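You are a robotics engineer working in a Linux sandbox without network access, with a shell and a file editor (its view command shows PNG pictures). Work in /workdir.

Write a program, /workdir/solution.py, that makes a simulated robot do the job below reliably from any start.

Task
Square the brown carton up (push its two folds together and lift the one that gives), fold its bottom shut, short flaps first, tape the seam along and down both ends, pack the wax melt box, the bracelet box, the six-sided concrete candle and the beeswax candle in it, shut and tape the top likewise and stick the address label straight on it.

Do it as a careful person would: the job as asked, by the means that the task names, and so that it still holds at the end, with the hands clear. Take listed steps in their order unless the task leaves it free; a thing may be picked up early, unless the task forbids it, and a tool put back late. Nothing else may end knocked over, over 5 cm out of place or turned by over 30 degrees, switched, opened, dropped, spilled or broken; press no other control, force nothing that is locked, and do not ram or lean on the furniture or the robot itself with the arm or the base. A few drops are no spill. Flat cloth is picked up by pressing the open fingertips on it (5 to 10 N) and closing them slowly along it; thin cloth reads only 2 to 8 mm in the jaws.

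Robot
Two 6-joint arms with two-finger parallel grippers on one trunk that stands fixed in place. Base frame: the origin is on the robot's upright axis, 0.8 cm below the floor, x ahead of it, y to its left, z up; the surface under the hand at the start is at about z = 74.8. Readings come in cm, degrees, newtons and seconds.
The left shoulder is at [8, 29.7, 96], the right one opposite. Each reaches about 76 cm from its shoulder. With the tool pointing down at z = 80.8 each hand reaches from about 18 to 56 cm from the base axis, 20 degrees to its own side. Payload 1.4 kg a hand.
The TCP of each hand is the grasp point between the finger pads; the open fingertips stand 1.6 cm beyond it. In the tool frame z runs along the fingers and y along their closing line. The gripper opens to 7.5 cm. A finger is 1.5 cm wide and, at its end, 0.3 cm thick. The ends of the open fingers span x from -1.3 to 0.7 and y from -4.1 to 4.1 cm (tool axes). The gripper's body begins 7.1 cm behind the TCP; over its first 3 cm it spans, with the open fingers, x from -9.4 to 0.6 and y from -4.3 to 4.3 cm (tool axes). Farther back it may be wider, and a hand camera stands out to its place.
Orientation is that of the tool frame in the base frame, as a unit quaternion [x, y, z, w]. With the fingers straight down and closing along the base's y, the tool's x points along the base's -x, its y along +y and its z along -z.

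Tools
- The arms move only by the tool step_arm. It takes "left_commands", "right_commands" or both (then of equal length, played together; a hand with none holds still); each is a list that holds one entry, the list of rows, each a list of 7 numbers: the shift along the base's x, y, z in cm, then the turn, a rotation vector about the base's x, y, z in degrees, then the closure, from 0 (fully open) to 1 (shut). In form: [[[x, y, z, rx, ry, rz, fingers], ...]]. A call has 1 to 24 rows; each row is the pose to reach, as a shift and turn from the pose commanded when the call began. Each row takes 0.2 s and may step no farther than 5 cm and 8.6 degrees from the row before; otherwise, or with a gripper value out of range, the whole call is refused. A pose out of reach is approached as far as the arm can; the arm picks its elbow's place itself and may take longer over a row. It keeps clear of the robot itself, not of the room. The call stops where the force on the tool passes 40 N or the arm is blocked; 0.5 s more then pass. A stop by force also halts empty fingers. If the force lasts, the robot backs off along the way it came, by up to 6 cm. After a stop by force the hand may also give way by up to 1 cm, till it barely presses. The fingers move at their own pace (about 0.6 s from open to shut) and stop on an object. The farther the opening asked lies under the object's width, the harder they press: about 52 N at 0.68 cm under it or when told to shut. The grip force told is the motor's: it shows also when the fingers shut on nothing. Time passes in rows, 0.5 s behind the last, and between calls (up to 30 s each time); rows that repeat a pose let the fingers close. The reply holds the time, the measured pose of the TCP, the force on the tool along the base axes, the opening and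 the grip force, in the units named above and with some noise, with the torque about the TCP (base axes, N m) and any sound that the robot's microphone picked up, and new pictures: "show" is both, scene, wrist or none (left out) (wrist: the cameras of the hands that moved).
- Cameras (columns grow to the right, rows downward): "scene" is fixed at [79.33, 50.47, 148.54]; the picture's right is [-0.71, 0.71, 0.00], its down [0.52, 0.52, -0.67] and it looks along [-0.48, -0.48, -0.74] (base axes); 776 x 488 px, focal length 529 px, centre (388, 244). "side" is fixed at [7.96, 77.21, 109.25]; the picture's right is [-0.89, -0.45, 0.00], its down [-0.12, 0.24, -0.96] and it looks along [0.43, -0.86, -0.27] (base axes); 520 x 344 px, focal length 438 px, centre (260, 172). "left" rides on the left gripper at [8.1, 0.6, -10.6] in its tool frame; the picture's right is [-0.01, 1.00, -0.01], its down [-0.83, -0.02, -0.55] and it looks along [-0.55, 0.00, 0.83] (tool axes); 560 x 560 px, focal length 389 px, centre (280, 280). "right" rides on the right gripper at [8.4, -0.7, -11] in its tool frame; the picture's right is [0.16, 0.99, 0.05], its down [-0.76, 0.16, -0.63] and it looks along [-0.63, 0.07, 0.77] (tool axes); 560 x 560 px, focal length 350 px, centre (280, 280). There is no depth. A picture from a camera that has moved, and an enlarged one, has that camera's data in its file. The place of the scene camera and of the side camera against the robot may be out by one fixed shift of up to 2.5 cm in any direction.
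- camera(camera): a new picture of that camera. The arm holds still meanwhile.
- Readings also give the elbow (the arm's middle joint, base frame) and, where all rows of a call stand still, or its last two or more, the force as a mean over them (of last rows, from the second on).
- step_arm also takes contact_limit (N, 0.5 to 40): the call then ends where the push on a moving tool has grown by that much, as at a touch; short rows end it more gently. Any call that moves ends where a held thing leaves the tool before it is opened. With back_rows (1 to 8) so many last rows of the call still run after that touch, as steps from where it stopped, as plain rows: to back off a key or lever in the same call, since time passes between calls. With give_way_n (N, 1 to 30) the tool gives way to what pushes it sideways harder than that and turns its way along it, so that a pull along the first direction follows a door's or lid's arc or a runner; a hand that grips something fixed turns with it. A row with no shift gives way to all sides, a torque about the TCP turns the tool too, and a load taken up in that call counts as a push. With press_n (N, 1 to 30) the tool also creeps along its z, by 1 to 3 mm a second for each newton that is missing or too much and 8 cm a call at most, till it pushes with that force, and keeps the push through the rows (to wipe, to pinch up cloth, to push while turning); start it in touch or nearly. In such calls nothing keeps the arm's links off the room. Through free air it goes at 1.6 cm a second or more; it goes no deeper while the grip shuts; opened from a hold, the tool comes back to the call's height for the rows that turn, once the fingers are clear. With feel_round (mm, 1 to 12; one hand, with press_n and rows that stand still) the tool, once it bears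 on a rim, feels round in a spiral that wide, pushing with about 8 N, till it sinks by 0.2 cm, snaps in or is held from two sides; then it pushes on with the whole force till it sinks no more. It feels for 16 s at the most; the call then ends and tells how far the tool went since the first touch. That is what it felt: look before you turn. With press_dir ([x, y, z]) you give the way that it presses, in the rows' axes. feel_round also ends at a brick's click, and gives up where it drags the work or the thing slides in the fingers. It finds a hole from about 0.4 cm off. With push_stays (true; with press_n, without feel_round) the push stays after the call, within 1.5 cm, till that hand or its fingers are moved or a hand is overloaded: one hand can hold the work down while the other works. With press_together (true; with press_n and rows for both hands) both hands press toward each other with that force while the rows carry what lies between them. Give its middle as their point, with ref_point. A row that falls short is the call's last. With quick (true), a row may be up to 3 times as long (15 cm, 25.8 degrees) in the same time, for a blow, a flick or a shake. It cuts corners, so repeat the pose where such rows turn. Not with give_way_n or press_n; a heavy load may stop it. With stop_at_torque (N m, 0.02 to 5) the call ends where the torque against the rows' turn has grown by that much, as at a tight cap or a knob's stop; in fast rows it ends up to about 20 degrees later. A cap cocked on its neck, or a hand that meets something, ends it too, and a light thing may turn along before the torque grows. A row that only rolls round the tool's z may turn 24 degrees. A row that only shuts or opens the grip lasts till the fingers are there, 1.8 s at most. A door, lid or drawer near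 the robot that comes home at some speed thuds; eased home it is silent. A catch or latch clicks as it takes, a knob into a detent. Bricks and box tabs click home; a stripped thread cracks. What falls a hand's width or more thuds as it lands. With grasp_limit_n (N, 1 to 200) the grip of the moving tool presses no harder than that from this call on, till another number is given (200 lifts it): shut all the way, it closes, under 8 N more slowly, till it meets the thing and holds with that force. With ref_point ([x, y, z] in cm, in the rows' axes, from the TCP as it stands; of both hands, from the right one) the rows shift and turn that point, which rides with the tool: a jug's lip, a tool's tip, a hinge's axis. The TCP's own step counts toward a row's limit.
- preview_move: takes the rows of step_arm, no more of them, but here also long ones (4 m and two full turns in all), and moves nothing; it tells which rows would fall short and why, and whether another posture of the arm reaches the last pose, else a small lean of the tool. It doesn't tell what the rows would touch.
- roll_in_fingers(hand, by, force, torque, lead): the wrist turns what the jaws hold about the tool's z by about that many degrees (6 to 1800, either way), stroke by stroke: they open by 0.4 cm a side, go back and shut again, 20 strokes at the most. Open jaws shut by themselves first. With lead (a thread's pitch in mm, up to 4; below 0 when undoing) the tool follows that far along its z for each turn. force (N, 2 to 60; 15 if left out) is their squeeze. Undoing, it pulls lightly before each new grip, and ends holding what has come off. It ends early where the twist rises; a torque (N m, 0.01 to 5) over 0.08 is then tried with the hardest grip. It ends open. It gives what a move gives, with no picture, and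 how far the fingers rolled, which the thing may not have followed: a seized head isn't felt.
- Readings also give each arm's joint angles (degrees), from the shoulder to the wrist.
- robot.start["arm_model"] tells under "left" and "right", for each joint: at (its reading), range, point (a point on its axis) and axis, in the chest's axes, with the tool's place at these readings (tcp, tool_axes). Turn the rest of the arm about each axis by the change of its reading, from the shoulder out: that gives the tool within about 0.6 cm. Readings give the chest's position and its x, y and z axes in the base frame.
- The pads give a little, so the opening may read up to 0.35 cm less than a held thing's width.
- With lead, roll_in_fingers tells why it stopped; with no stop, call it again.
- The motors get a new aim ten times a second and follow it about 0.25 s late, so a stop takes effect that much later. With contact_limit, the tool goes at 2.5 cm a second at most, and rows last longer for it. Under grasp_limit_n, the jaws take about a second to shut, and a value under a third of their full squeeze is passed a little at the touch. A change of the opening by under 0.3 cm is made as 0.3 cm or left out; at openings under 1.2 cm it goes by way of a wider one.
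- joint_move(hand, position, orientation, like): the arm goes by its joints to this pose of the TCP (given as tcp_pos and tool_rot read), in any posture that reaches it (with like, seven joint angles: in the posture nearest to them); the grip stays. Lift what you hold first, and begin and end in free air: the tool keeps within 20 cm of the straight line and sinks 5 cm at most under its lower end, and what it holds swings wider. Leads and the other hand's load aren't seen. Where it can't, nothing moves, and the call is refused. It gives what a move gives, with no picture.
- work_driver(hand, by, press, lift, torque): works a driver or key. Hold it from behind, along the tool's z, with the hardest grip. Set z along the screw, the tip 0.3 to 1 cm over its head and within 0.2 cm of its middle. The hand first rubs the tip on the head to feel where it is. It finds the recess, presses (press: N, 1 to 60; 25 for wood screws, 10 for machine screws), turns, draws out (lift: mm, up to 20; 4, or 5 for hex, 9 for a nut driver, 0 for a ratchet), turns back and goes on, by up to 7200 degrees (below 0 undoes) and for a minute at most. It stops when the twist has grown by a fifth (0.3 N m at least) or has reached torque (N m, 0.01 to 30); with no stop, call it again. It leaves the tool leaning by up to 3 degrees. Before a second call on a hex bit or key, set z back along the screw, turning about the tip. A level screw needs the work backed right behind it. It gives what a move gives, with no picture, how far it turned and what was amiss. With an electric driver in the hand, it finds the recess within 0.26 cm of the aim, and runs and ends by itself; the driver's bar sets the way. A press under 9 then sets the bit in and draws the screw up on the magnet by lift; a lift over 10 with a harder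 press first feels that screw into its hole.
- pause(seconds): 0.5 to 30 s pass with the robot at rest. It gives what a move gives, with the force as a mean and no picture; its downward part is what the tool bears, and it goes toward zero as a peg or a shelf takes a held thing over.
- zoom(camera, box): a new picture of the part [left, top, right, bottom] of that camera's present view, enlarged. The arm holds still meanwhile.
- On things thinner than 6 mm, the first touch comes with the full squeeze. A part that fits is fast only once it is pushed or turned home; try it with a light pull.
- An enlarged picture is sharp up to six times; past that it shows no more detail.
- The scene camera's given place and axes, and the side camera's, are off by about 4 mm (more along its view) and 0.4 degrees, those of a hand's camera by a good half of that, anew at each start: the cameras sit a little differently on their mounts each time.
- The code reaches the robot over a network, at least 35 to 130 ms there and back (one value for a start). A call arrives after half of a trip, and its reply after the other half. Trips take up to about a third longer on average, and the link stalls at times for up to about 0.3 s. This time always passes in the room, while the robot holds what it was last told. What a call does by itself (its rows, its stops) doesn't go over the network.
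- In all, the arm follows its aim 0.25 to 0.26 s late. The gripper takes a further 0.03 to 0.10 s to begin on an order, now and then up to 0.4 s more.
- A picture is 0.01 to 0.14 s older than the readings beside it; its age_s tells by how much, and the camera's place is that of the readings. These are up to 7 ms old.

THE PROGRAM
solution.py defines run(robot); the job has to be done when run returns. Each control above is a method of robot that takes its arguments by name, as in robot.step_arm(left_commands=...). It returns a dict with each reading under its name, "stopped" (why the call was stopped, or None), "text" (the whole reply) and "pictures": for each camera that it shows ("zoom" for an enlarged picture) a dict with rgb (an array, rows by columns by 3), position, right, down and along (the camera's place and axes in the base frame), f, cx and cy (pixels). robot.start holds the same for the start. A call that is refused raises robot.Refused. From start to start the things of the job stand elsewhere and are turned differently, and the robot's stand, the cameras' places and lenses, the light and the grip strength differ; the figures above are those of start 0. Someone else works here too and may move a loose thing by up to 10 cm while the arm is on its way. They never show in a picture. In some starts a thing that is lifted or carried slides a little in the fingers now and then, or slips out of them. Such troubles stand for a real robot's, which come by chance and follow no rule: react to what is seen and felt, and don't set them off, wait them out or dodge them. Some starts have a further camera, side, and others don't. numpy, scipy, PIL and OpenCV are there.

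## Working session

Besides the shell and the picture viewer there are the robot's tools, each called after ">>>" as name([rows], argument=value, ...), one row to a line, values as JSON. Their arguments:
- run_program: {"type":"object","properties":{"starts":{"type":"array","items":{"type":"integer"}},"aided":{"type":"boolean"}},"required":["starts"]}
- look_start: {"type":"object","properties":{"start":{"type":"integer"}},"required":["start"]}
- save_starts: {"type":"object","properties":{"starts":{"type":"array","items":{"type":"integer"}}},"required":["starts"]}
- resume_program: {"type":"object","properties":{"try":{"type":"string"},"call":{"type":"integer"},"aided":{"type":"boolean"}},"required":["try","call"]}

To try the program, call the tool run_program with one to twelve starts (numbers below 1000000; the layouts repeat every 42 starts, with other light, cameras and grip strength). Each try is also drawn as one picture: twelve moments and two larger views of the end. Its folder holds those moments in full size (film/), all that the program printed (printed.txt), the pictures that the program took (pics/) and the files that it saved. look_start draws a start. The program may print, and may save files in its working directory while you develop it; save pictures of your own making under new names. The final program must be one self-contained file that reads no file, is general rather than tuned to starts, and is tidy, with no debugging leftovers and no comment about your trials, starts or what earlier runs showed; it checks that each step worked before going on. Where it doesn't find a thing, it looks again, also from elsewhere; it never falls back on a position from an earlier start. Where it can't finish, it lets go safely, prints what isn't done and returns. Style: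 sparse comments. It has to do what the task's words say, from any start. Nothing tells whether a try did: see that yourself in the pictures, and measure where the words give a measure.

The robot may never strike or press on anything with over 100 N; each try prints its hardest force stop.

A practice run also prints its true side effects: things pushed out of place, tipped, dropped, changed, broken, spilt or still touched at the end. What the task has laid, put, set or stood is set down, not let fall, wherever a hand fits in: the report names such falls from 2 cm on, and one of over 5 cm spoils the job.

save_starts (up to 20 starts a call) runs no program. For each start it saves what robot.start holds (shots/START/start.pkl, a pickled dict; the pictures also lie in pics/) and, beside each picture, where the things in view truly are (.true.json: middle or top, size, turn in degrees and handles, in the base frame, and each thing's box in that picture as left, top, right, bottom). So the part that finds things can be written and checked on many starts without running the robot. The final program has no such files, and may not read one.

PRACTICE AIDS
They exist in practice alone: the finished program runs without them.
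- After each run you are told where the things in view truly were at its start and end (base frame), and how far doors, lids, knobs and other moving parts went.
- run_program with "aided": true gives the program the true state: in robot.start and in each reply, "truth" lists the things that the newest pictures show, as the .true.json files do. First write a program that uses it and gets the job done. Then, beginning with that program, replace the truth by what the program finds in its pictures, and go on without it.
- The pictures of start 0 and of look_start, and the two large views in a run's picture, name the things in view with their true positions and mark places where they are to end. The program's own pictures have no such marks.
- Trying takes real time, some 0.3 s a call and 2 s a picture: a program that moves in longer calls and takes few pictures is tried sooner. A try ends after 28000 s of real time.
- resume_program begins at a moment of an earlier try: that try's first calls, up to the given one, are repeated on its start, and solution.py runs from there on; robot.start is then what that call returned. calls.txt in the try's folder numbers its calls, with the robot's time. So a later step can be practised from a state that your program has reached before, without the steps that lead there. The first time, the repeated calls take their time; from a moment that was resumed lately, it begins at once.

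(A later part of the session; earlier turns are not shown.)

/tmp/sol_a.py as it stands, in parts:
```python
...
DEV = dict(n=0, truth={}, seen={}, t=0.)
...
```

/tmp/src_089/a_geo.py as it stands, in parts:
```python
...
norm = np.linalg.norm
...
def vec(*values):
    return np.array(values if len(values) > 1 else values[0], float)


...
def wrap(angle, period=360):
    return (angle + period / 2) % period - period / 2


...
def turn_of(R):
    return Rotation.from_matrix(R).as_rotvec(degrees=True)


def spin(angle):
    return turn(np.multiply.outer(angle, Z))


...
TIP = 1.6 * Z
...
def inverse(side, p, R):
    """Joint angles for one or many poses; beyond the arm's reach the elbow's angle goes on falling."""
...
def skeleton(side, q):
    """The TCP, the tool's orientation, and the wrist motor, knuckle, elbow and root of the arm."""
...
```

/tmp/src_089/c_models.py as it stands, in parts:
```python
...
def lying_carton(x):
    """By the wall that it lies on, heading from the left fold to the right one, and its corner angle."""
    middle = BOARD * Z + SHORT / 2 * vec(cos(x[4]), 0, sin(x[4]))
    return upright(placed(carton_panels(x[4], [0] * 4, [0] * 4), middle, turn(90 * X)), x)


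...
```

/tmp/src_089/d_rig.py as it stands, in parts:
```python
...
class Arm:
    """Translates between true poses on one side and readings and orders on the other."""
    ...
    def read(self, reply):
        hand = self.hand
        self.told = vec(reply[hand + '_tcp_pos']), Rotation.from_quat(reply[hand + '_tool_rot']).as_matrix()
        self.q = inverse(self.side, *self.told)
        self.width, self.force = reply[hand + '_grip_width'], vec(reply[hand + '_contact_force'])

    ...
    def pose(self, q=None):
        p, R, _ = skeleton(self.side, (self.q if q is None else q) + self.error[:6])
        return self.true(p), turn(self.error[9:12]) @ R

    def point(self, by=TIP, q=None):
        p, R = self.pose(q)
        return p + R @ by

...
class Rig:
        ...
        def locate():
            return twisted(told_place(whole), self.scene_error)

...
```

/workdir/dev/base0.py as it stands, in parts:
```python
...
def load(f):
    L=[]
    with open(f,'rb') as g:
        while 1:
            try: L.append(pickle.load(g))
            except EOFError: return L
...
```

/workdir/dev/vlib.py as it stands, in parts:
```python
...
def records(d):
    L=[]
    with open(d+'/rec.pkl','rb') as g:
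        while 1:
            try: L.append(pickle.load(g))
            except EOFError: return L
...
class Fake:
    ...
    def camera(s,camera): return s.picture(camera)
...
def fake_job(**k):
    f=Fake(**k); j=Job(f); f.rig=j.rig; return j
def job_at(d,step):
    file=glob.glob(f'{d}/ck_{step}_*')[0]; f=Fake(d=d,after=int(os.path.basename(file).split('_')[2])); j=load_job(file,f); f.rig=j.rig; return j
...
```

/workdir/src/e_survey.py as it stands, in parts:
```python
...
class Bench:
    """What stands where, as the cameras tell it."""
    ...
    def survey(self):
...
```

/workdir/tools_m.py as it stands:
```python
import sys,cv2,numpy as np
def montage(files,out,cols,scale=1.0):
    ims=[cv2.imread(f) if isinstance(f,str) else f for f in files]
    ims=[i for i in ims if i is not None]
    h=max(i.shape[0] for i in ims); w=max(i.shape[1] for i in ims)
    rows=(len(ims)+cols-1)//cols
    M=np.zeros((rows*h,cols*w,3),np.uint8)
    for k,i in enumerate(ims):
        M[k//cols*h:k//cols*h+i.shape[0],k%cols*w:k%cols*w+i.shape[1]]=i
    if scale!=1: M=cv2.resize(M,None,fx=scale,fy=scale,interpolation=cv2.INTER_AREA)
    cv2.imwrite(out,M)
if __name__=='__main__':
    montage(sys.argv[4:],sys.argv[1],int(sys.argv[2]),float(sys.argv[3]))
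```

View /tmp/o.png

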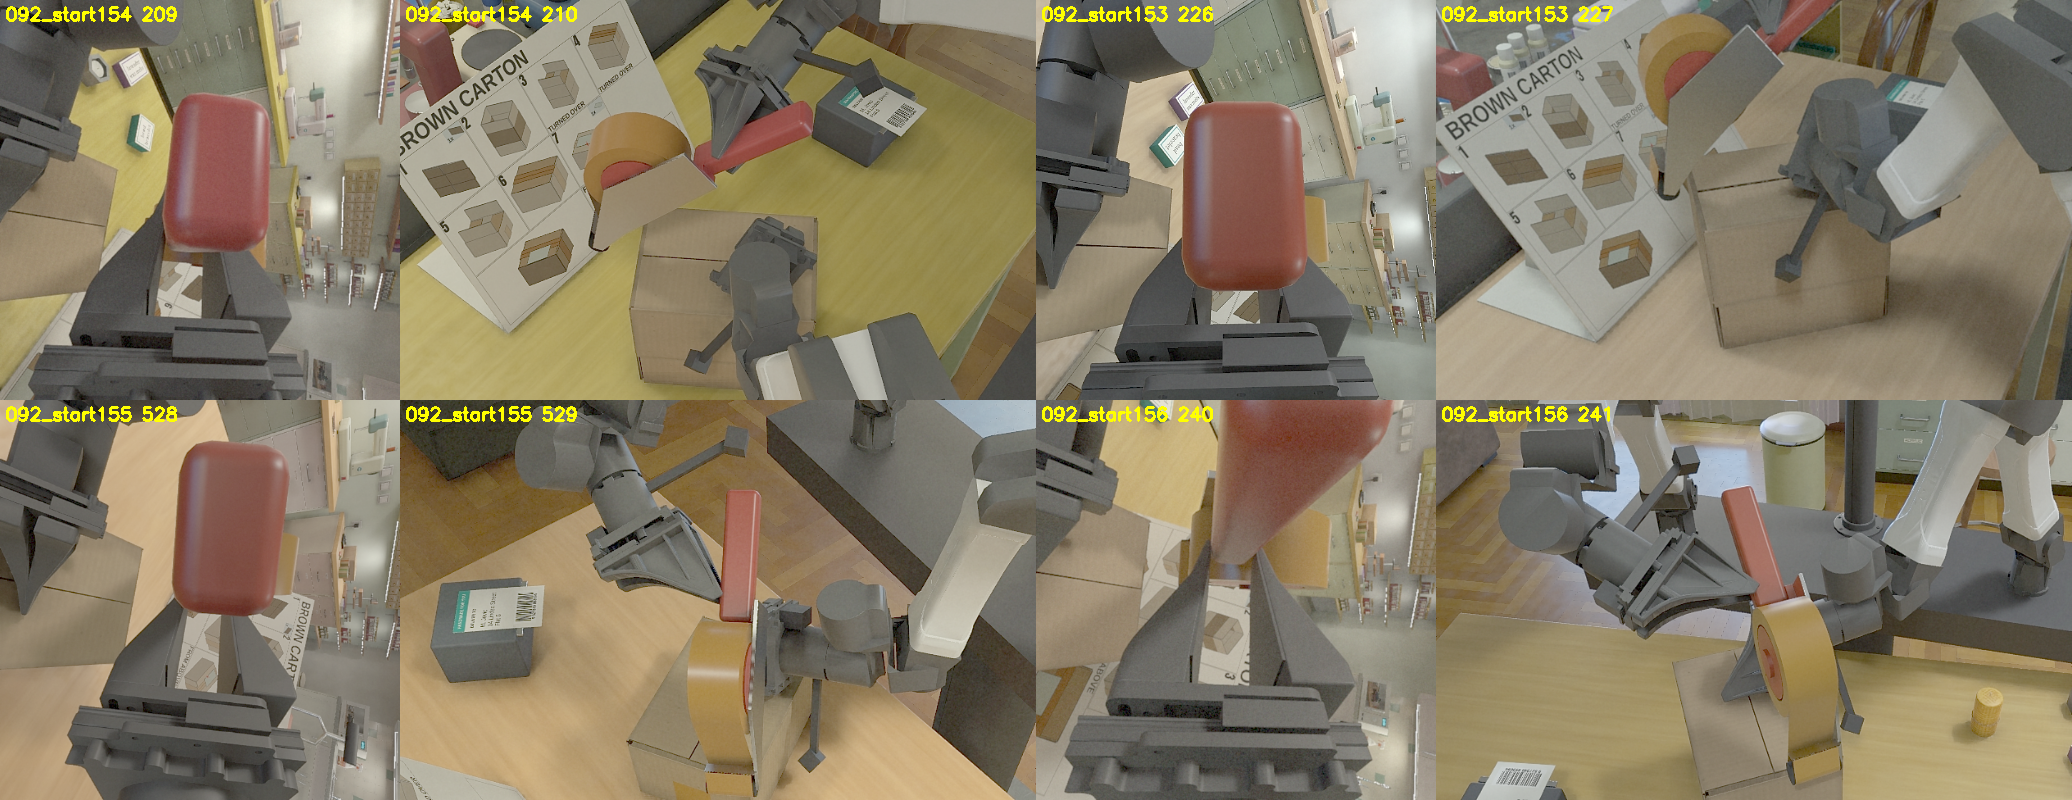

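```bash
cd /workdir && cat > /tmp/d.py <<'E'
exec(open('/workdir/dev/vlib.py').read())
def log(*a): pass
for d in ('092_start153','089_start111','090_start130','084_start27','092_start154'):
    d='runs/'+d
    try: j=job_at(d,1)
    except Exception as e: print(d,e); continue
    print(d,'error',j.right.error.round(1))
    R=records(d); Q=[]
    last=None
    for n,tool,k,x in R[:42]:
        if 'right_tcp_pos' in x: j.right.read(x)
        if tool=='camera' and k['camera']=='right': print('   view',n,j.right.q.round())
    L=open(d+'/log.txt').read().split('\n')
    a=[int(l.split()[0]) for l in L if '== 6 take_gun' in l][0]
    t=[int(l.split()[0]) for l in L if ' take:' in l and int(l.split()[0])>a][0]
    D=[]
    for n,tool,k,x in R:
        if t<=n<t+45 and 'right_tcp_pos' in x:
            if not 2.1<x['right_grip_width']<2.3: break
            g=[u for u in x.get('truth',[]) if 'gun' in u['name']]
            if g: j.right.read(x); D.append((n,j.right.q,vec(g[0]['centre']),vec(g[0]['handles'][0])))
    p,Rr=j.right.pose(D[0][1]); c0=(D[0][2]-p)@Rr
    for n,q,c,h in D[:8]+D[8::5]: print('  ',n,q.round(),(j.right.point(c0,q)-c).round(1))
E
python3 /tmp/d.py
```

```text
runs/092_start153 error [ 0.4  0.5  0.2  9.9 -2.2 -1.2  4.2 -0.8 -0.4  0.2  0.5  0.2 -0.1  0.1  0.5 -0.  -0.1 -0. ]
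   view 21 [13. 10. 92. 65. 64. 35.]
   view 23 [ 56.  -6. 129.  26. 113. -69.]
   view 25 [  69.   38.   83.   59.  131. -101.]
   view 28 [ 48.  42.  59.  74. 107.  66.]
   view 30 [ 32.  -3. 129.  23.  84.  99.]
   view 32 [  1.  44.  73.  72.  44. 104.]
   view 34 [-35.  24.  89.  72.  44. 105.]
   view 36 [-65.  24.  91.  74.  52.  98.]
   222 [ -9.  18. 145.  12. 135.  99.] [0. 0. 0.]
   223 [ -9.   5. 141.  29. 134.  99.] [-0.2 -0.1  0.4]
   224 [12.  7. 79. 38. 77. 96.] [-0.1 -0.2 -0.2]
   225 [16. 36. 56. 41. 34. 69.] [ 2.3 -0.4 -0.5]
   228 [16. 36. 56. 41. 34. 69.] [ 2.3 -0.4 -0.5]
   229 [16. 36. 56. 41. 34. 69.] [ 2.3 -0.4 -0.5]
   230 [20. 35. 63. 32. 41. 83.] [ 1.6 -0.3 -0.4]
   231 [22. 41. 53. 38. 46. 91.] [ 1.9 -0.1 -0.5]
   232 [22. 41. 53. 38. 46. 91.] [ 1.9 -0.1 -0.5]
   237 [18. 43. 40. 61. 37. 73.] [ 2.6 -0.6 -0.6]
   242 [14. 36. 55. 56. 32. 63.] [ 2.2 -0.6 -0.9]
   247 [ -3.  -5. 118.  54.  22.  29.] [ 0.3 -0.9 -0.7]
   252 [ -9.  -8. 122.  68.  21.   9.] [ 0.1 -0.8 -0.2]
   257 [-10.  -5. 134.  53.  24.   7.] [ 0.2 -0.7  0.1]
   262 [ -0.  -5. 115.  66.  37.  35.] [ 0.3 -0.8  0.3]
runs/089_start111 error [ 0.2  0.1  0.4  9.9 -2.6 -1.7  4.3 -0.6 -0.7 -0.   0.2  0.1  0.3 -0.2 -0.1  0.1  0.1  0. ]
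   view 20 [11. 11. 94. 68. 58. 41.]
   view 22 [ 55.  -1. 124.  30. 118. -59.]
   view 24 [ 69.  42.  79.  60. 138. -92.]
   view 27 [ 49.  45.  58.  75. 104.  78.]
   view 29 [ 46.   7. 117.  31.  96. 104.]
   view 31 [  8.  -4. 144.   5.  47. 103.]
   view 33 [-15. -13. 134.  30.  56.  98.]
   view 35 [-39. -20. 132.  40.  70. 104.]
   223 [-10.  17. 145.  13. 135.  99.] [0. 0. 0.]
   224 [-10.   5. 140.  30. 134.  99.] [-0.2  0.   0.3]
   225 [ 6.  5. 92. 38. 94. 87.] [-0.2 -0.1 -0.2]
   226 [19. 33. 61. 36. 36. 73.] [ 2.  -0.2 -0.6]
   229 [19. 33. 61. 36. 36. 73.] [ 2.1 -0.3 -0.5]
   230 [19. 33. 61. 36. 36. 73.] [ 2.1 -0.3 -0.5]
   231 [22. 33. 65. 30. 43. 86.] [ 1.5 -0.  -0.4]
   232 [24. 39. 57. 34. 47. 95.] [ 1.7  0.1 -0.4]
   233 [24. 39. 57. 34. 47. 95.] [ 1.7  0.1 -0.5]
   238 [19. 41. 43. 58. 36. 77.] [ 2.5 -0.5 -0.7]
   243 [16. 34. 57. 54. 34. 67.] [ 2.1 -0.4 -0.9]
   248 [  1.  -9. 121.  46.  23.  39.] [ 0.4 -0.5 -0.9]
   253 [ -5. -14. 126.  60.  23.  24.] [ 0.6 -0.5 -0.4]
   258 [  3. -11. 126.  45.  30.  42.] [ 0.7 -0.3 -0.2]
   263 [-12.  -6. 106.  63. 122.  20.] [ 0.5 -0.6  1. ]
runs/090_start130 error [ 0.   0.2  0.1  1.3 -0.1 -0.2  0.5 -0.1 -0.1 -0.5 -0.3  0.  -0.2  0.2  0.3 -0.1 -0.1 -0.1]
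   view 21 [10.  8. 96. 60. 57. 41.]
   view 23 [ 56.  -3. 124.  36. 110. -61.]
   view 25 [ 69.  43.  74.  72. 131. -89.]
   view 28 [ 50.  43.  59.  69. 108.  73.]
   view 30 [ 33.  -6. 134.  14.  86. 106.]
   view 32 [  7.  -8. 146.   4.  54. 103.]
   view 34 [-16. -16. 133.  29.  63.  96.]
   view 36 [-39. -22. 132.  39.  77. 101.]
   237 [ 12.  25. 139.  12. 132.  85.] [0. 0. 0.]
   238 [ 12.  12. 136.  26. 132.  85.] [ 0.1 -0.   0.1]
   239 [10.  8. 79. 47. 74. 47.] [0.1 0.3 0.2]
   240 [13. 26. 57. 40. 29. 47.] [-0.3  0.4  0.2]
   241 [15. 35. 61. 45. 30. 69.] [-0.2  0.3  0.3]
   244 [15. 35. 61. 45. 30. 69.] [-0.2  0.3  0.3]
   245 [15. 34. 62. 45. 31. 69.] [-0.1  0.2  0.5]
   246 [18. 34. 67. 38. 39. 83.] [-0.1  0.4  0.5]
   247 [21. 40. 58. 42. 45. 92.] [-0.1  0.4  0.4]
   252 [17. 41. 46. 63. 38. 79.] [-0.1 -0.   0.4]
   257 [13. 30. 66. 59. 31. 63.] [ 0.  -0.1 -0. ]
   262 [  0.  -3. 115.  55.  23.  42.] [-0.1 -0.1 -0.1]
   267 [-11. -10. 126.  74.  22.  13.] [-0.1 -0.   0.2]
   272 [ -3.  -8. 127.  56.  28.  34.] [0.2 0.2 0.5]
   277 [ 19.   0. 112.  72. 123.  92.] [0.2 0.3 0.3]
runs/084_start27 error [ 0.2 -0.2  0.  10.5 -2.5 -2.   4.3 -0.6 -1.1 -0.1  0.5  0.1  0.2  0.   0.2  0.  -0.  -0. ]
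   view 21 [10. 10. 96. 65. 57. 40.]
   view 23 [ 55.  -0. 122.  33. 115. -59.]
   view 25 [ 69.  45.  74.  66. 136. -89.]
   view 28 [ 49.  42.  62.  71. 105.  75.]
   view 30 [ 32.  -5. 136.  12.  80. 108.]
   view 32 [-10.   4. 137.  22.  30. 100.]
   view 34 [-16. -15. 136.  29.  57.  98.]
   view 36 [-39. -22. 134.  39.  72. 103.]
   235 [ -9.  16. 145.  14. 134. 101.] [0. 0. 0.]
   236 [ -9.   4. 141.  31. 134. 101.] [-0.3 -0.   0.4]
   237 [12. -6. 76. 58. 75. 72.] [-0.2 -0.5 -0.5]
   238 [20. 19. 53. 50. 33. 64.] [ 1.9 -0.7 -1. ]
   239 [17. 32. 61. 39. 33. 70.] [ 2.  -0.5 -1. ]
   242 [17. 32. 61. 39. 33. 70.] [ 2.1 -0.6 -1. ]
   243 [17. 32. 61. 39. 33. 70.] [ 2.1 -0.6 -1. ]
   244 [20. 32. 67. 31. 41. 84.] [ 1.5 -0.2 -0.8]
   245 [22. 38. 57. 36. 46. 93.] [ 1.6 -0.2 -0.7]
   250 [20. 46. 31. 65. 39. 81.] [ 2.7 -0.6 -1.1]
   255 [15. 33. 58. 57. 32. 64.] [ 2.  -0.8 -1.3]
   260 [  3.  -2. 110.  51.  25.  42.] [ 0.1 -0.8 -1.2]
   265 [ -8. -11. 122.  67.  22.  14.] [ 0.2 -0.7 -0.9]
   270 [-10.  -9. 130.  65.  24.   5.] [ 0.3 -0.4 -0.4]
   275 [  0.  -8. 116.  68.  37.  36.] [ 0.3 -0.7 -0.3]
runs/092_start154 error [-0.2  0.3  0.1  0.4 -1.2 -1.3  0.2 -0.   0.2 -0.2  0.  -0.1 -0.1 -0.1  0.   0.  -0.1  0. ]
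   view 20 [10. 11. 94. 67. 62. 40.]
   view 22 [ 56.  -3. 125.  27. 115. -61.]
   view 24 [ 69.  41.  79.  59. 133. -93.]
   view 27 [ 47.  39.  64.  72. 105.  72.]
   view 29 [ 32.  -4. 132.  20.  82. 106.]
   view 31 [  7.  -4. 143.  12.  51.  99.]
   view 33 [-16. -13. 132.  35.  60.  94.]
   view 35 [-40. -20. 131.  45.  74. 101.]
   205 [ -9.  23. 141.   6. 133.  78.] [0. 0. 0.]
   206 [ -9.  11. 138.  21. 132.  78.] [ 0.1 -0.   0.2]
   207 [ 4. 21. 74. 47. 64. 63.] [0.2 0.4 0.1]
   208 [16. 35. 60. 46. 32. 69.] [0.1 0.2 0.3]
   211 [16. 35. 61. 46. 32. 70.] [0.1 0.3 0.3]
   212 [16. 35. 61. 46. 32. 70.] [0.2 0.2 0.3]
   213 [19. 35. 66. 38. 39. 84.] [0.1 0.2 0.4]
   214 [21. 41. 57. 43. 44. 92.] [0.1 0.3 0.3]
   215 [21. 41. 58. 43. 44. 92.] [0.1 0.4 0.3]
   220 [15. 43. 42. 71. 33. 73.] [0.2 0.1 0.2]
   225 [13. 33. 64. 61. 30. 62.] [ 0.2 -0.  -0.1]
   230 [ -4.  -6. 122.  63.  21.  26.] [ 0.1 -0.1 -0. ]
   235 [-10.  -7. 127.  73.  23.   9.] [ 0.1 -0.   0.4]
   240 [  3.   1. 113.  64.  33.  42.] [0.3 0.2 0.6]
   245 [ -9.  12. 138.  20. 132.  77.] [0.1 0.5 0.4]
```

```bash
cd /workdir && sed -n '/^def skeleton/,/^def inverse/p' src/a_geo.py; cat > /tmp/d.py <<'E'
exec(open('/workdir/dev/vlib.py').read())
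def log(*a): pass
def carries(d,j):
    R=records(d); C=[]; cur=[]
    for n,tool,k,x in R:
        if 'right_tcp_pos' not in x: continue
        if 2.16<x['right_grip_width']<2.2 and x['right_grip_force']>40:
            g=[u for u in x.get('truth',[]) if 'gun' in u['name']]
            rows=k.get('right_commands',[[0,0]])[0]
            if g and len(rows)>1 and rows[-1]==rows[-2]: j.right.read(x); cur.append((n,j.right.q,vec(g[0]['centre']),vec(g[0]['handles'][0])))
        elif cur: C.append(cur); cur=[]
    return C
for d in ('089_start111','084_start27','092_start154','090_start130'):
    d='runs/'+d; j=job_at(d,1); a=j.right; C=[c for c in carries(d,j) if len(c)>2]; e0=a.error.copy()
    def res(s,show=False):
        a.error[:12]=s; out=[]
        for c in C:
            q=vec([u[1] for u in c]); p,R=a.pose(q)
            mid=vec([.4*u[2]+.6*u[3] for u in c])
            loc=np.einsum('ni,nij->nj',mid-p,R); out.append(loc-np.median(loc,0) if show else loc-loc.mean(0))
        return np.vstack(out) if show else np.r_[np.vstack(out).ravel()/.2,s/vec(5,5,5,10,10,10,5,5,5,1,1,1)]
    print(d,len(C),'calib',e0[:12].round(1),'rms',res(e0[:12].copy(),1).std(0).round(2))
    s=least_squares(res,e0[:12].copy(),loss='soft_l1').x
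    print('    fit',s.round(1),'rms',res(s,1).std(0).round(2))
E
python3 /tmp/d.py
```

```text
def skeleton(side, q):
    """The TCP, the tool's orientation, and the wrist motor, knuckle, elbow and root of the arm."""
    out, across = toward(-side * q[..., 0]), toward(90 - side * q[..., 0])
    lift, bend, flex, yaw, roll = (q[..., i, None] for i in range(1, 6))
    pitch, yaw, roll = lift + bend + flex, side * (yaw - 90), -side * roll

    def along(angle):
        return sin(angle) * out + cos(angle) * Z

    root = shoulder(side) + 2 * out
    elbow = root + UPPER_ARM * along(lift)
    knuckle = elbow + FOREARM * along(lift + bend - FOREARM_BEND)
    wrist, up = knuckle + 7.4 * along(pitch), along(pitch - 90)
    z, level = along(pitch) * cos(yaw) + across * sin(yaw), across * cos(yaw) - along(pitch) * sin(yaw)
    x, y = level * sin(roll) - up * cos(roll), level * cos(roll) + up * sin(roll)
    return wrist + 4.4 * x + 16.63 * z, np.stack([x, y, z], -1), (wrist + 4.5 * up, knuckle, elbow, root)


def hand_balls(opening):
    """Spheres (x, y, z, radius) in the tool frame that cover the fingers, body and camera."""
    balls = [(x, side * (opening / 2 + r), z, r)
             for side in (-1, 1)
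             for z, back, r in ((1.3, -1.1, .25), (0, -2.1, .5), (-1.5, -3, .75), (-3, -4.4, 1), (-4.6, -7, 1.15))
             for x in np.linspace(back, .6 - r, 2 + int(-back / 2))]
    balls += [(x, y, -6.7, 1.5) for x in (-8.4, -5.9, -3.4, -.9)
              for y in np.linspace(-1, 1, 4) * max(2.7, opening / 2 + 1.2)]
    balls += [(-4.4, 0, z, 2.9) for z in (-10, -13, -16, -19)]
    balls += [(x, 0, -12, .6) for x in (0, 2, 4, 6)] + [(8.5, 0, -11.5, 1.9)]
    return vec(balls)
runs/089_start111 6 calib [ 0.2  0.1  0.4  9.9 -2.6 -1.7  4.3 -0.6 -0.7 -0.   0.2  0.1] rms [0.44 0.27 0.16]
    fit [ 2.7 -3.1  4.  11.2 -2.2 -1.3  5.3 -1.8 -1.5 -0.8 -0.5  0.1] rms [0.15 0.1  0.08]
runs/084_start27 6 calib [ 0.2 -0.2  0.  10.5 -2.5 -2.   4.3 -0.6 -1.1 -0.1  0.5  0.1] rms [0.75 0.57 0.19]
    fit [ 0.2 -1.2 -3.5 12.7 -6.1 -5.4  2.5 -0.6 -2.7 -1.2  0.6  0. ] rms [0.33 0.2  0.13]
runs/092_start154 3 calib [-0.2  0.3  0.1  0.4 -1.2 -1.3  0.2 -0.   0.2 -0.2  0.  -0.1] rms [0.11 0.13 0.08]
    fit [-0.6  0.1 -0.2  0.7 -1.7 -1.1  0.2  0.1 -0.2 -0.9 -0.1 -0. ] rms [0.09 0.12 0.08]
runs/090_start130 10 calib [ 0.   0.2  0.1  1.3 -0.1 -0.2  0.5 -0.1 -0.1 -0.5 -0.3  0. ] rms [0.13 0.13 0.08]
    fit [-0.4  0.6 -0.2  1.6 -0.8  0.4  0.6  0.1 -0.4 -1.2 -0.9 -0. ] rms [0.1  0.11 0.08]
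```

```bash
cd /workdir && cat > /tmp/e.py <<'E'
exec(open('/workdir/dev/vlib.py').read())
def log(*a): pass
out={}
def carries(d,j):
    R=records(d); C=[]; cur=[]
    for n,tool,k,x in R:
        if 'right_tcp_pos' not in x: continue
        if 2.16<x['right_grip_width']<2.2 and x['right_grip_force']>40:
            g=[u for u in x.get('truth',[]) if 'gun' in u['name']]
            rows=k.get('right_commands',[[0,0]])[0]
            if g: j.right.read(x); cur.append((n,j.right.q,vec(g[0]['centre']),vec(g[0]['handles'][0]),len(rows)==1 or rows[-1]==rows[-2]))
        elif cur: C.append(cur); cur=[]
    return C
for d in sys.argv[2:]:
    d='runs/'+d; j=fake_job(d=d); got={}
    cal=Bench.calibrate
    def spy(self,guess,views,sightings):
        x=cal(self,guess,views,sightings); got['x']=x; got['n']=got.get('n',0)+1
        got['s']=[(v.locate.__closure__ and [c.cell_contents for c in v.locate.__closure__ if isinstance(c.cell_contents,np.ndarray)],s.evidence,s.x,s.places[0]) for v,s in zip(views,sightings)]
        if got['n']==2: raise KeyboardInterrupt
        return x
    Bench.calibrate=spy
    try: j.survey()
    except KeyboardInterrupt: pass
    except Exception as e: print(d,e); continue
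    finally: Bench.calibrate=cal
    out[d]=dict(got,true=DEV['truth']['brown carton'],err=[a.error.copy() for a in j.rig.arms],C=carries(d,j),start={k:(v if k!='pictures' else {c:{a:b for a,b in p.items() if a!='rgb'} for c,p in v.items()}) for k,v in j.rig.robot.start.items()})
    print(d,j.right.error[:9].round(1),j.left.error[:9].round(1),flush=True)
pickle.dump(out,open(sys.argv[1],'wb'))
E
(python3 /tmp/e.py /tmp/cal1.pkl 092_start153 089_start111 084_start27 083_start27 082_start27 081_start58 081_start59 082_start24 080_start53 082_start87 090_start130 075_start56 074_start22 068_start16 &
python3 /tmp/e.py /tmp/cal2.pkl $(cd runs; ls -d 09[12]_start* | grep -v 153); wait)
```

```text
runs/091_start121 [-0.6  0.9 -0.1 -0.4 -2.7  3.8 -0.1 -0.6  0.5] [-0.6 -0.1  0.2  2.5 -2.5 -2.1  1.1  0.  -0.3]
runs/092_start153 [ 0.4  0.5  0.2  9.9 -2.2 -1.2  4.2 -0.8 -0.4] [ 0.   0.2  0.3  1.9  0.2 -2.4  1.  -0.1 -0. ]
runs/091_start122 [-0.   0.5  0.1 -2.3  0.6  0.6 -0.8  0.1  0.5] [ 0.1 -0.2 -0.1  0.4  0.6 -0.3  0.1 -0.1 -0.3]
runs/089_start111 [ 0.2  0.1  0.4  9.9 -2.6 -1.7  4.3 -0.6 -0.7] [-0.4 -0.2  0.7  1.7  0.3 -3.2  1.  -0.6 -0.2]
runs/091_start124 [ 0.1  0.4  0.3 -2.7  1.2 -0.1 -0.9  0.1  0.5] [ 0.   0.6  0.3 -0.9  1.3 -0.1 -0.3 -0.2  0.5]
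runs/084_start27 [ 0.2 -0.2  0.  10.5 -2.5 -2.   4.3 -0.6 -1.1] [ 0.   0.   0.2  1.9  0.5 -2.4  0.9 -0.1 -0.1]
runs/091_start135 [-0.   0.6  0.4  2.3 -0.5 -2.5  1.2 -0.   0.3] [ 0.3 -0.1 -0.  -0.6  2.4 -2.3 -0.4 -0.4 -0.3]
runs/083_start27 [ 0.1 -0.2  0.  10.5 -2.5 -2.   4.3 -0.6 -1.1] [-0.   0.   0.2  2.   0.4 -2.5  0.9 -0.2 -0.2]
runs/091_start138 [-0.3 -0.   0.2  1.4  0.1  0.6  0.6  0.1 -0.1] [-0.7  0.5  0.5 -2.5 -0.8  0.9 -0.8 -0.1  0.6]
runs/082_start27 [ 0.2 -0.2  0.1 10.4 -2.5 -1.9  4.3 -0.6 -1.1] [-0.   0.   0.3  1.9  0.4 -2.5  0.9 -0.1 -0.1]
runs/091_start139 [ 0.2  0.  -0.   0.5  0.   2.3  0.3 -0.5 -0. ] [ 0.   0.1  0.3  2.1 -0.8 -0.7  1.   0.3  0. ]
runs/081_start58 [-0.2  0.7  0.2  3.8 -0.4  1.   1.7 -0.   0.3] [-0.2  0.2 -0.   2.3 -1.1 -1.4  1.   0.  -0.1]
runs/091_start140 [-0.1  0.4 -0.2 -1.7 -1.3  0.8 -0.7 -0.5  0.3] [-0.1 -0.  -0.1 -3.5 -1.7 -2.4 -1.6  0.4  0.1]
runs/081_start59 [ 0.3 -0.1 -0.3 -1.6  2.1  4.4 -0.9 -0.1 -0.1] [-0.2  0.6  0.1 -5.3  0.3 -0.7 -2.1 -0.2  0.8]
runs/091_start141 [ 0.1  0.2  0.2 -1.2  1.8 -0.6 -0.6  0.4  0.4] [-0.1  0.5 -0.4 -0.6 -1.2 -1.9 -0.3  0.1  0. ]
runs/082_start24 [0.1 0.2 0.3 1.2 1.6 1.6 0.5 0.1 0.1] [ 0.   0.4  0.2  2.7 -1.2  0.6  1.3  0.5  0. ]
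runs/091_start142 [ 0.   0.7  0.1  3.9 -0.7  1.5  1.8 -0.2  0. ] [ 0.   0.2 -0.3  2.5 -1.1 -0.9  0.8  0.3 -0.3]
runs/080_start53 [0.2 0.5 0.1 3.9 1.8 0.8 1.6 0.4 0.1] [-0.1  0.2  0.2  2.1 -0.7  0.7  1.   0.2 -0.1]
runs/091_start143 [ 0.3 -0.2  0.  -1.9  2.3  3.8 -0.9 -0.1  0. ] [-0.4  0.4 -0.1 -5.2 -0.1 -0.5 -2.2 -0.2  0.5]
runs/082_start87 [-0.5  0.5  0.5 -1.3 -2.6 -0.5 -0.3 -0.3  0.6] [-0.2 -0.1  0.4  1.8 -1.9 -3.2  0.9  0.2 -0.4]
runs/091_start144 [-0.2  0.4 -0.   1.2 -0.5  4.2  0.5 -0.4  0.3] [-0.2 -0.1  0.3  0.2 -1.7  2.   0.2  0.5 -0.1]
runs/090_start130 [ 0.   0.2  0.1  1.3 -0.1 -0.2  0.5 -0.1 -0.1] [-0.3 -0.1  0.4  0.1 -2.  -2.8  0.3  0.2 -0.2]
runs/091_start145 [-0.1 -0.3  0.6  0.9 -0.2 -1.3  0.6  0.2 -0.2] [-0.3  1.  -0.1 -2.3 -1.8  4.1 -0.9  0.6  0.9]
runs/075_start56 [-0.2  0.4 -0.1 -2.1 -1.3  0.4 -0.8 -0.4  0.5] [-0.2  0.   0.2 -4.2 -1.6 -2.4 -1.7  0.3  0.4]
runs/092_start125 [ 0.2  0.4  0.4 -0.9  0.9 -2.4 -0.3  0.   0.4] [ 0.  -0.   0.5 -1.8  0.6  1.4 -0.5  0.1  0.3]
runs/074_start22 [-0.3  0.3  0.4  0.8  0.   2.6  0.5 -0.1  0.2] [-0.3  0.6 -0.1  4.2 -0.5 -1.8  1.6 -0.2 -0.1]
runs/092_start140 [-0.   0.5 -0.2 -1.9 -1.2  1.  -0.7 -0.6  0.3] [-0.1  0.  -0.2 -3.4 -1.7 -2.3 -1.6  0.4  0.1]
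runs/068_start16 [-0.2  0.6  0.1  4.1 -0.5  1.7  1.6 -0.1  0.1] [-0.1  0.   0.5  1.7 -1.  -1.5  1.   0.1 -0. ]
runs/092_start147 [ 0.8  0.8 -0.3  1.2  1.8  4.8  0.4 -0.5  0.5] [ 0.2  0.2  0.  -2.3  1.4 -4.5 -0.9 -0.6  0.4]
runs/092_start148 [-0.1  0.   0.2  1.2  0.1  2.1  0.6 -0.1 -0.1] [ 0.1  0.1  0.6  3.6 -0.6 -0.7  1.9  0.2 -0.2]
runs/092_start149 [-0.1 -0.   0.  -0.9 -1.5  1.1 -0.2 -0.6  0.1] [ 0.3 -0.2  0.4  1.1  1.8 -1.2  0.6 -0.3 -0.1]
runs/092_start150 [ 0.1  0.1 -0.1  1.5  1.6  1.6  0.6  0.2 -0.1] [-0.1  0.2  0.3  2.9 -1.1  0.3  1.3  0.3 -0. ]
runs/092_start152 [-0.   0.1  0.3 -0.7 -1.3 -2.3 -0.1 -0.3  0.2] [-0.2  0.3  0.7  2.2 -0.5  0.8  1.2 -0.1  0.2]
runs/092_start154 [-0.2  0.3  0.1  0.4 -1.2 -1.3  0.2 -0.   0.2] [-0.4  0.4  0.9  2.2 -0.6  0.6  1.3 -0.2  0.2]
runs/092_start155 [-0.2  0.3  0.1  0.8 -1.7 -1.7  0.5 -0.3  0.2] [ 0.2 -0.1  0.1 -1.3  0.8  0.7 -0.5  0.2 -0.2]
runs/092_start156 [-0.   0.6  0.4 -2.1 -1.6 -0.9 -0.5 -0.4  0.7] [-0.   0.2  0.2  1.9 -0.7  0.5  0.8  0.2 -0.1]
runs/092_start157 [-0.1  0.7  0.1 -1.8 -0.6 -0.6 -0.7 -0.2  0.7] [ 0.1  0.1  0.9  1.1  1.6 -3.   0.8 -0.5  0.2]
```

```bash
cd /workdir && cat > /tmp/f.py <<'E'
exec(open('/workdir/dev/vlib.py').read())
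D={**pickle.load(open('/tmp/cal1.pkl','rb')),**pickle.load(open('/tmp/cal2.pkl','rb'))}
def truth_x(e):
    x=e['x'].copy(); c=vec(e['true']['centre'])
    mine=min((lying_carton(x)[k].mean((0,1)) for k in (0,6)),key=lambda m:norm(m-c))
    return x,(mine-c),wrap(x[3]-e['true']['yaw'],90)
if __name__=='__main__':
  for d in ('092_start153','089_start111','084_start27','091_start142'):
    e=D['runs/'+d]; a=Arm('right',e['start']); a.error=e['err'][1]; x,off,dy=truth_x(e); print(d,off,dy)
    for q,ev,sx,pl in e['s'][6:12]:
        q=q[0]; eye,R=a.camera(q); S=spin(x[3]-sx[3]); eye2=S@(pl[0]-sx[:3])+x[:3]; R2=S@pl[1]
        tip=(a.point(TIP,q)-eye)@R
        print('  ',q.round(),round(ev,2),'eye',(eye-eye2).round(1),'rot',turn_of(R@R2.T).round(1),'tip',(eye+R@tip-eye2-R2@tip).round(1))
E
python3 /tmp/f.py
```

```text
092_start153 [-0.13  0.16 -0.11] 0.3632020079564029
   [13. 10. 92. 65. 64. 35.] 0.57 eye [-0.3 -0.  -0.2] rot [ 0.2 -0.3 -0.1] tip [-0.3  0.  -0.2]
   [ 56.  -6. 129.  26. 113. -69.] 0.56 eye [-0.3  0.2  0.4] rot [-0.5 -0.6 -0. ] tip [-0.2  0.1  0.3]
   [  69.   38.   83.   59.  131. -101.] 0.51 eye [-0.7 -0.1  0.2] rot [ 0.3 -1.   0.1] tip [-0.5 -0.   0.2]
   [ 48.  42.  59.  74. 107.  66.] 0.5 eye [ 0.4 -0.2 -0.2] rot [-0.  -0.1 -0.3] tip [ 0.4 -0.2 -0.2]
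   [ 32.  -3. 129.  23.  84.  99.] 0.53 eye [-0.4  0.2 -0.2] rot [-0.3 -0.1 -0. ] tip [-0.4  0.1 -0.1]
   [  1.  44.  73.  72.  44. 104.] 0.66 eye [ 2.4  0.7 -0.5] rot [-0.4  1.6  0.6] tip [ 2.   0.5 -0.3]
089_start111 [0.03 0.15 0.09] 0.16060435016768793
   [11. 11. 94. 68. 58. 41.] 0.55 eye [-0.1  0.   0. ] rot [ 0.1  0.  -0.2] tip [-0.1  0.   0. ]
   [ 55.  -1. 124.  30. 118. -59.] 0.5 eye [-0.2  0.2  0.3] rot [-0.7 -0.2 -0.1] tip [-0.2  0.1  0.2]
   [ 69.  42.  79.  60. 138. -92.] 0.5 eye [-0.2 -0.1  0.2] rot [ 0.7 -0.1  0.1] tip [-0.2  0.   0.2]
   [ 49.  45.  58.  75. 104.  78.] 0.49 eye [ 0.6 -0.1 -0.3] rot [ 0.   0.1 -0.2] tip [ 0.6 -0.1 -0.3]
   [ 46.   7. 117.  31.  96. 104.] 0.49 eye [-0.4 -0.1 -0.3] rot [-0.1 -0.4  0.2] tip [-0.3 -0.1 -0.2]
   [  8.  -4. 144.   5.  47. 103.] 0.52 eye [ 0.2 -0.   0. ] rot [0.1 0.1 0.2] tip [0.2 0.  0. ]
084_start27 [-0.11  0.1   0.12] 0.3787589927837729
   [10. 10. 96. 65. 57. 40.] 0.54 eye [-0.1 -0.1 -0.1] rot [ 0.3 -0.2 -0.1] tip [-0.1 -0.1 -0.1]
   [ 55.  -0. 122.  33. 115. -59.] 0.5 eye [-0.2  0.3  0.2] rot [-0.7 -0.4 -0. ] tip [-0.1  0.1  0.1]
   [ 69.  45.  74.  66. 136. -89.] 0.52 eye [-0.5  0.   0.3] rot [ 0.4 -0.5  0.3] tip [-0.4  0.1  0.2]
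   [ 49.  42.  62.  71. 105.  75.] 0.46 eye [ 0.4 -0.  -0.2] rot [ 0.  -0.1 -0.2] tip [ 0.4 -0.  -0.2]
   [ 32.  -5. 136.  12.  80. 108.] 0.49 eye [-0.4  0.1 -0.3] rot [-0.2 -0.6  0.1] tip [-0.3  0.1 -0.2]
   [-10.   4. 137.  22.  30. 100.] 0.58 eye [ 0.2 -0.2  0.2] rot [0.3 0.2 0. ] tip [ 0.1 -0.1  0.2]
091_start142 [-0.27  0.02  0.02] -0.36961906108116693
   [10. 10. 97. 65. 61. 41.] 0.66 eye [ 0.1 -0.  -0. ] rot [ 0.1  0.1 -0. ] tip [ 0.1  0.  -0. ]
   [ 54.  -3. 125.  29. 115. -60.] 0.62 eye [-0.  -0.  -0.1] rot [ 0.1 -0.1  0.1] tip [-0.  -0.  -0.1]
   [ 69.  42.  76.  61. 134. -91.] 0.6 eye [ 0.1 -0.1  0.3] rot [0.2 0.3 0.1] tip [ 0.1 -0.   0.3]
   [ 49.  44.  59.  76. 107.  79.] 0.53 eye [ 0.1 -0.1  0.1] rot [0.2 0.5 0. ] tip [ 0.  -0.1  0. ]
   [ 47.   6. 116.  34.  99. 106.] 0.63 eye [ 0.  -0.2 -0. ] rot [ 0.4  0.  -0.1] tip [ 0.  -0.1 -0.1]
   [  8.  -6. 145.  10.  50. 103.] 0.67 eye [-0.4  0.1 -0.2] rot [-0.2 -0.5 -0.2] tip [-0.2  0.  -0.1]
```

```bash
cd /workdir && cat > /tmp/g.py <<'E'
__name__='x'
exec(open('/tmp/f.py').read())
for d in ('092_start153','089_start111','084_start27'):
    e=D['runs/'+d]; a=Arm('right',e['start']); a.error=e['err'][1]; x,off,dy=truth_x(e); print(d)
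    for q,ev,sx,pl in e['s'][6:12]:
        q=q[0]; eye,R=a.camera(q); S=spin(x[3]-sx[3]); eye2=S@(pl[0]-sx[:3])+x[:3]; R2=S@pl[1]
        p,T=a.pose(q); p2=eye2+R2@((p-eye)@R); T2=R2@R.T@T; p0,T0,_=skeleton(-1,q)
        print('  ',q.round(),p0.round(),'true-told',(p2-p0).round(1),'rot',turn_of(T2@T0.T).round(1),'model',(p-p0).round(1))
for n,tool,k,x in records('runs/092_start153'):
    if n in (20,22,24,27,29,31,224,225,237,247): print(n,tool,x['right_joint angles'],inverse(-1,vec(x['right_tcp_pos']),Rotation.from_quat(x['right_tool_rot']).as_matrix()).round(1),x['right_contact_force'],x['right_elbow'],x.get('chest position'))
E
python3 /tmp/g.py
```

```text
092_start153
   [13. 10. 92. 65. 64. 35.] [ 36. -13. 101.] true-told [ 0.5 -0.9 -0.3] rot [-0.3 11.1  2. ] model [ 0.2 -0.9 -0.4]
   [ 56.  -6. 129.  26. 113. -69.] [33. -9. 95.] true-told [ 1.9 -3.1 -2.9] rot [-7.7  8.5  2.7] model [ 1.7 -3.  -2.6]
   [  69.   38.   83.   59.  131. -101.] [35.  5. 92.] true-told [ 2.8 -3.2 -1.6] rot [-10.    7.6   1.3] model [ 2.3 -3.2 -1.5]
   [ 48.  42.  59.  74. 107.  66.] [37.  3. 93.] true-told [-0.  -3.1 -0.6] rot [-6.6  9.6  2.1] model [ 0.4 -3.4 -0.7]
   [ 32.  -3. 129.  23.  84.  99.] [34. -5. 93.] true-told [ 0.6 -2.2 -2.5] rot [-3.9 10.3  2.7] model [ 0.2 -2.1 -2.7]
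   [  1.  44.  73.  72.  44. 104.] [ 49. -14.  93.] true-told [-0.7 -0.6  0.3] rot [2.7 8.8 0.3] model [ 1.3 -0.1 -0. ]
089_start111
   [11. 11. 94. 68. 58. 41.] [ 34. -13. 101.] true-told [ 0.7 -0.8 -0. ] rot [ 0.5 10.1  1.9] model [ 0.6 -0.8  0. ]
   [ 55.  -1. 124.  30. 118. -59.] [ 34. -10.  95.] true-told [ 2.  -3.1 -2.6] rot [-7.5  8.4  2.8] model [ 1.8 -3.  -2.4]
   [ 69.  42.  79.  60. 138. -92.] [36.  5. 93.] true-told [ 3.  -3.  -1.7] rot [-10.6   7.1   1. ] model [ 2.7 -3.  -1.5]
   [ 49.  45.  58.  75. 104.  78.] [36.  5. 90.] true-told [-0.  -3.3 -0.3] rot [-6.4  9.3  1.9] model [ 0.6 -3.4 -0.6]
   [ 46.   7. 117.  31.  96. 104.] [32.  1. 92.] true-told [ 0.9 -3.  -2.4] rot [-6.2  9.3  2.6] model [ 0.6 -3.  -2.6]
   [  8.  -4. 144.   5.  47. 103.] [ 34. -11.  94.] true-told [ 0.9 -0.6 -2. ] rot [0.2 9.6 2.4] model [ 1.1 -0.5 -2. ]
084_start27
   [10. 10. 96. 65. 57. 40.] [ 35. -13. 101.] true-told [ 0.6 -0.7 -0.3] rot [ 0.3 10.1  2.1] model [ 0.5 -0.7 -0.4]
   [ 55.  -0. 122.  33. 115. -59.] [33. -9. 95.] true-told [ 1.9 -3.2 -2.6] rot [-7.5  8.7  2.9] model [ 1.8 -3.1 -2.5]
   [ 69.  45.  74.  66. 136. -89.] [36.  5. 93.] true-told [ 3.2 -3.1 -1.6] rot [-10.5   7.7   1. ] model [ 2.8 -3.  -1.4]
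   [ 49.  42.  62.  71. 105.  75.] [37.  4. 91.] true-told [ 0.1 -3.5 -0.7] rot [-6.6  9.6  2.3] model [ 0.6 -3.5 -1. ]
   [ 32.  -5. 136.  12.  80. 108.] [34. -4. 93.] true-told [ 0.9 -2.  -3.2] rot [-4.3 10.   3.1] model [ 0.6 -1.9 -3.4]
   [-10.   4. 137.  22.  30. 100.] [ 37. -19.  96.] true-told [ 1.9  0.3 -1.3] rot [3.3 8.3 1.6] model [ 2.   0.1 -1.1]
20 step_arm [12.5, 10.2, 0.0, 92.0, 65.5, 63.6, 35.3] [12.5 10.1 92.  65.4 63.6 35.4] [-6.3, -1.8, -3.0] [12.5, -28.58, 122.0] [0.01, -0.01, 95.99]
22 step_arm [56.2, -5.8, 0.0, 129.3, 25.7, 112.6, -69.0] [ 56.2  -5.8 129.3  25.7 112.6 -69.1] [2.6, 3.6, 1.2] [5.59, -30.49, 122.29] [0.01, -0.01, 95.99]
24 step_arm [68.9, 37.7, 0.0, 82.8, 58.9, 130.6, -101.4] [  68.9   37.8   82.8   58.9  130.5 -101.4] [1.4, 1.2, 1.3] [12.5, -13.09, 116.89] [0.01, -0.01, 95.99]
27 step_arm [48.2, 41.7, 0.0, 58.8, 74.1, 107.1, 66.1] [ 48.3  41.9  58.5  74.3 107.1  66.2] [-1.5, -1.7, 0.5] [19.01, -15.39, 115.72] [0.01, -0.01, 95.99]
29 step_arm [32.2, -3.1, 0.0, 128.7, 23.0, 84.3, 98.7] [ 32.2  -3.1 128.7  23.1  84.4  98.7] [5.0, 1.7, 0.8] [6.51, -29.69, 122.4] [0.01, -0.01, 95.99]
31 step_arm [1.1, 44.2, 0.0, 73.4, 71.5, 43.8, 104.1] [  1.1  44.2  73.3  71.6  43.9 104.1] [-9.6, 0.5, 0.8] [26.4, -29.59, 114.89] [0.01, -0.01, 95.99]
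224 step_arm [11.8, 7.1, 0.0, 78.7, 38.5, 76.9, 96.1] [11.8  7.1 78.7 38.4 76.9 96.1] [-7.6, -1.7, -9.6] [11.2, -28.9, 122.19] [-0.01, -0.01, 95.99]
225 step_arm [16.4, 36.0, 0.0, 55.8, 41.1, 34.2, 69.3] [16.4 36.  55.6 41.1 34.2 69.3] [4.2, 1.8, -0.8] [22.79, -25.1, 117.4] [-0.01, -0.01, 95.99]
237 step_arm [17.6, 42.3, 0.0, 40.3, 60.9, 37.2, 73.5] [17.6 42.5 40.  61.1 37.1 73.5] [9.8, 1.1, 4.4] [24.9, -24.0, 115.49] [-0.03, -0.01, 95.99]
247 step_arm [-2.8, -4.8, 0.0, 118.4, 54.0, 21.7, 29.3] [ -2.8  -4.8 118.3  54.1  21.8  29.2] [4.3, -1.1, 4.7] [5.8, -29.99, 122.33] [-0.01, -0.01, 95.99]
```

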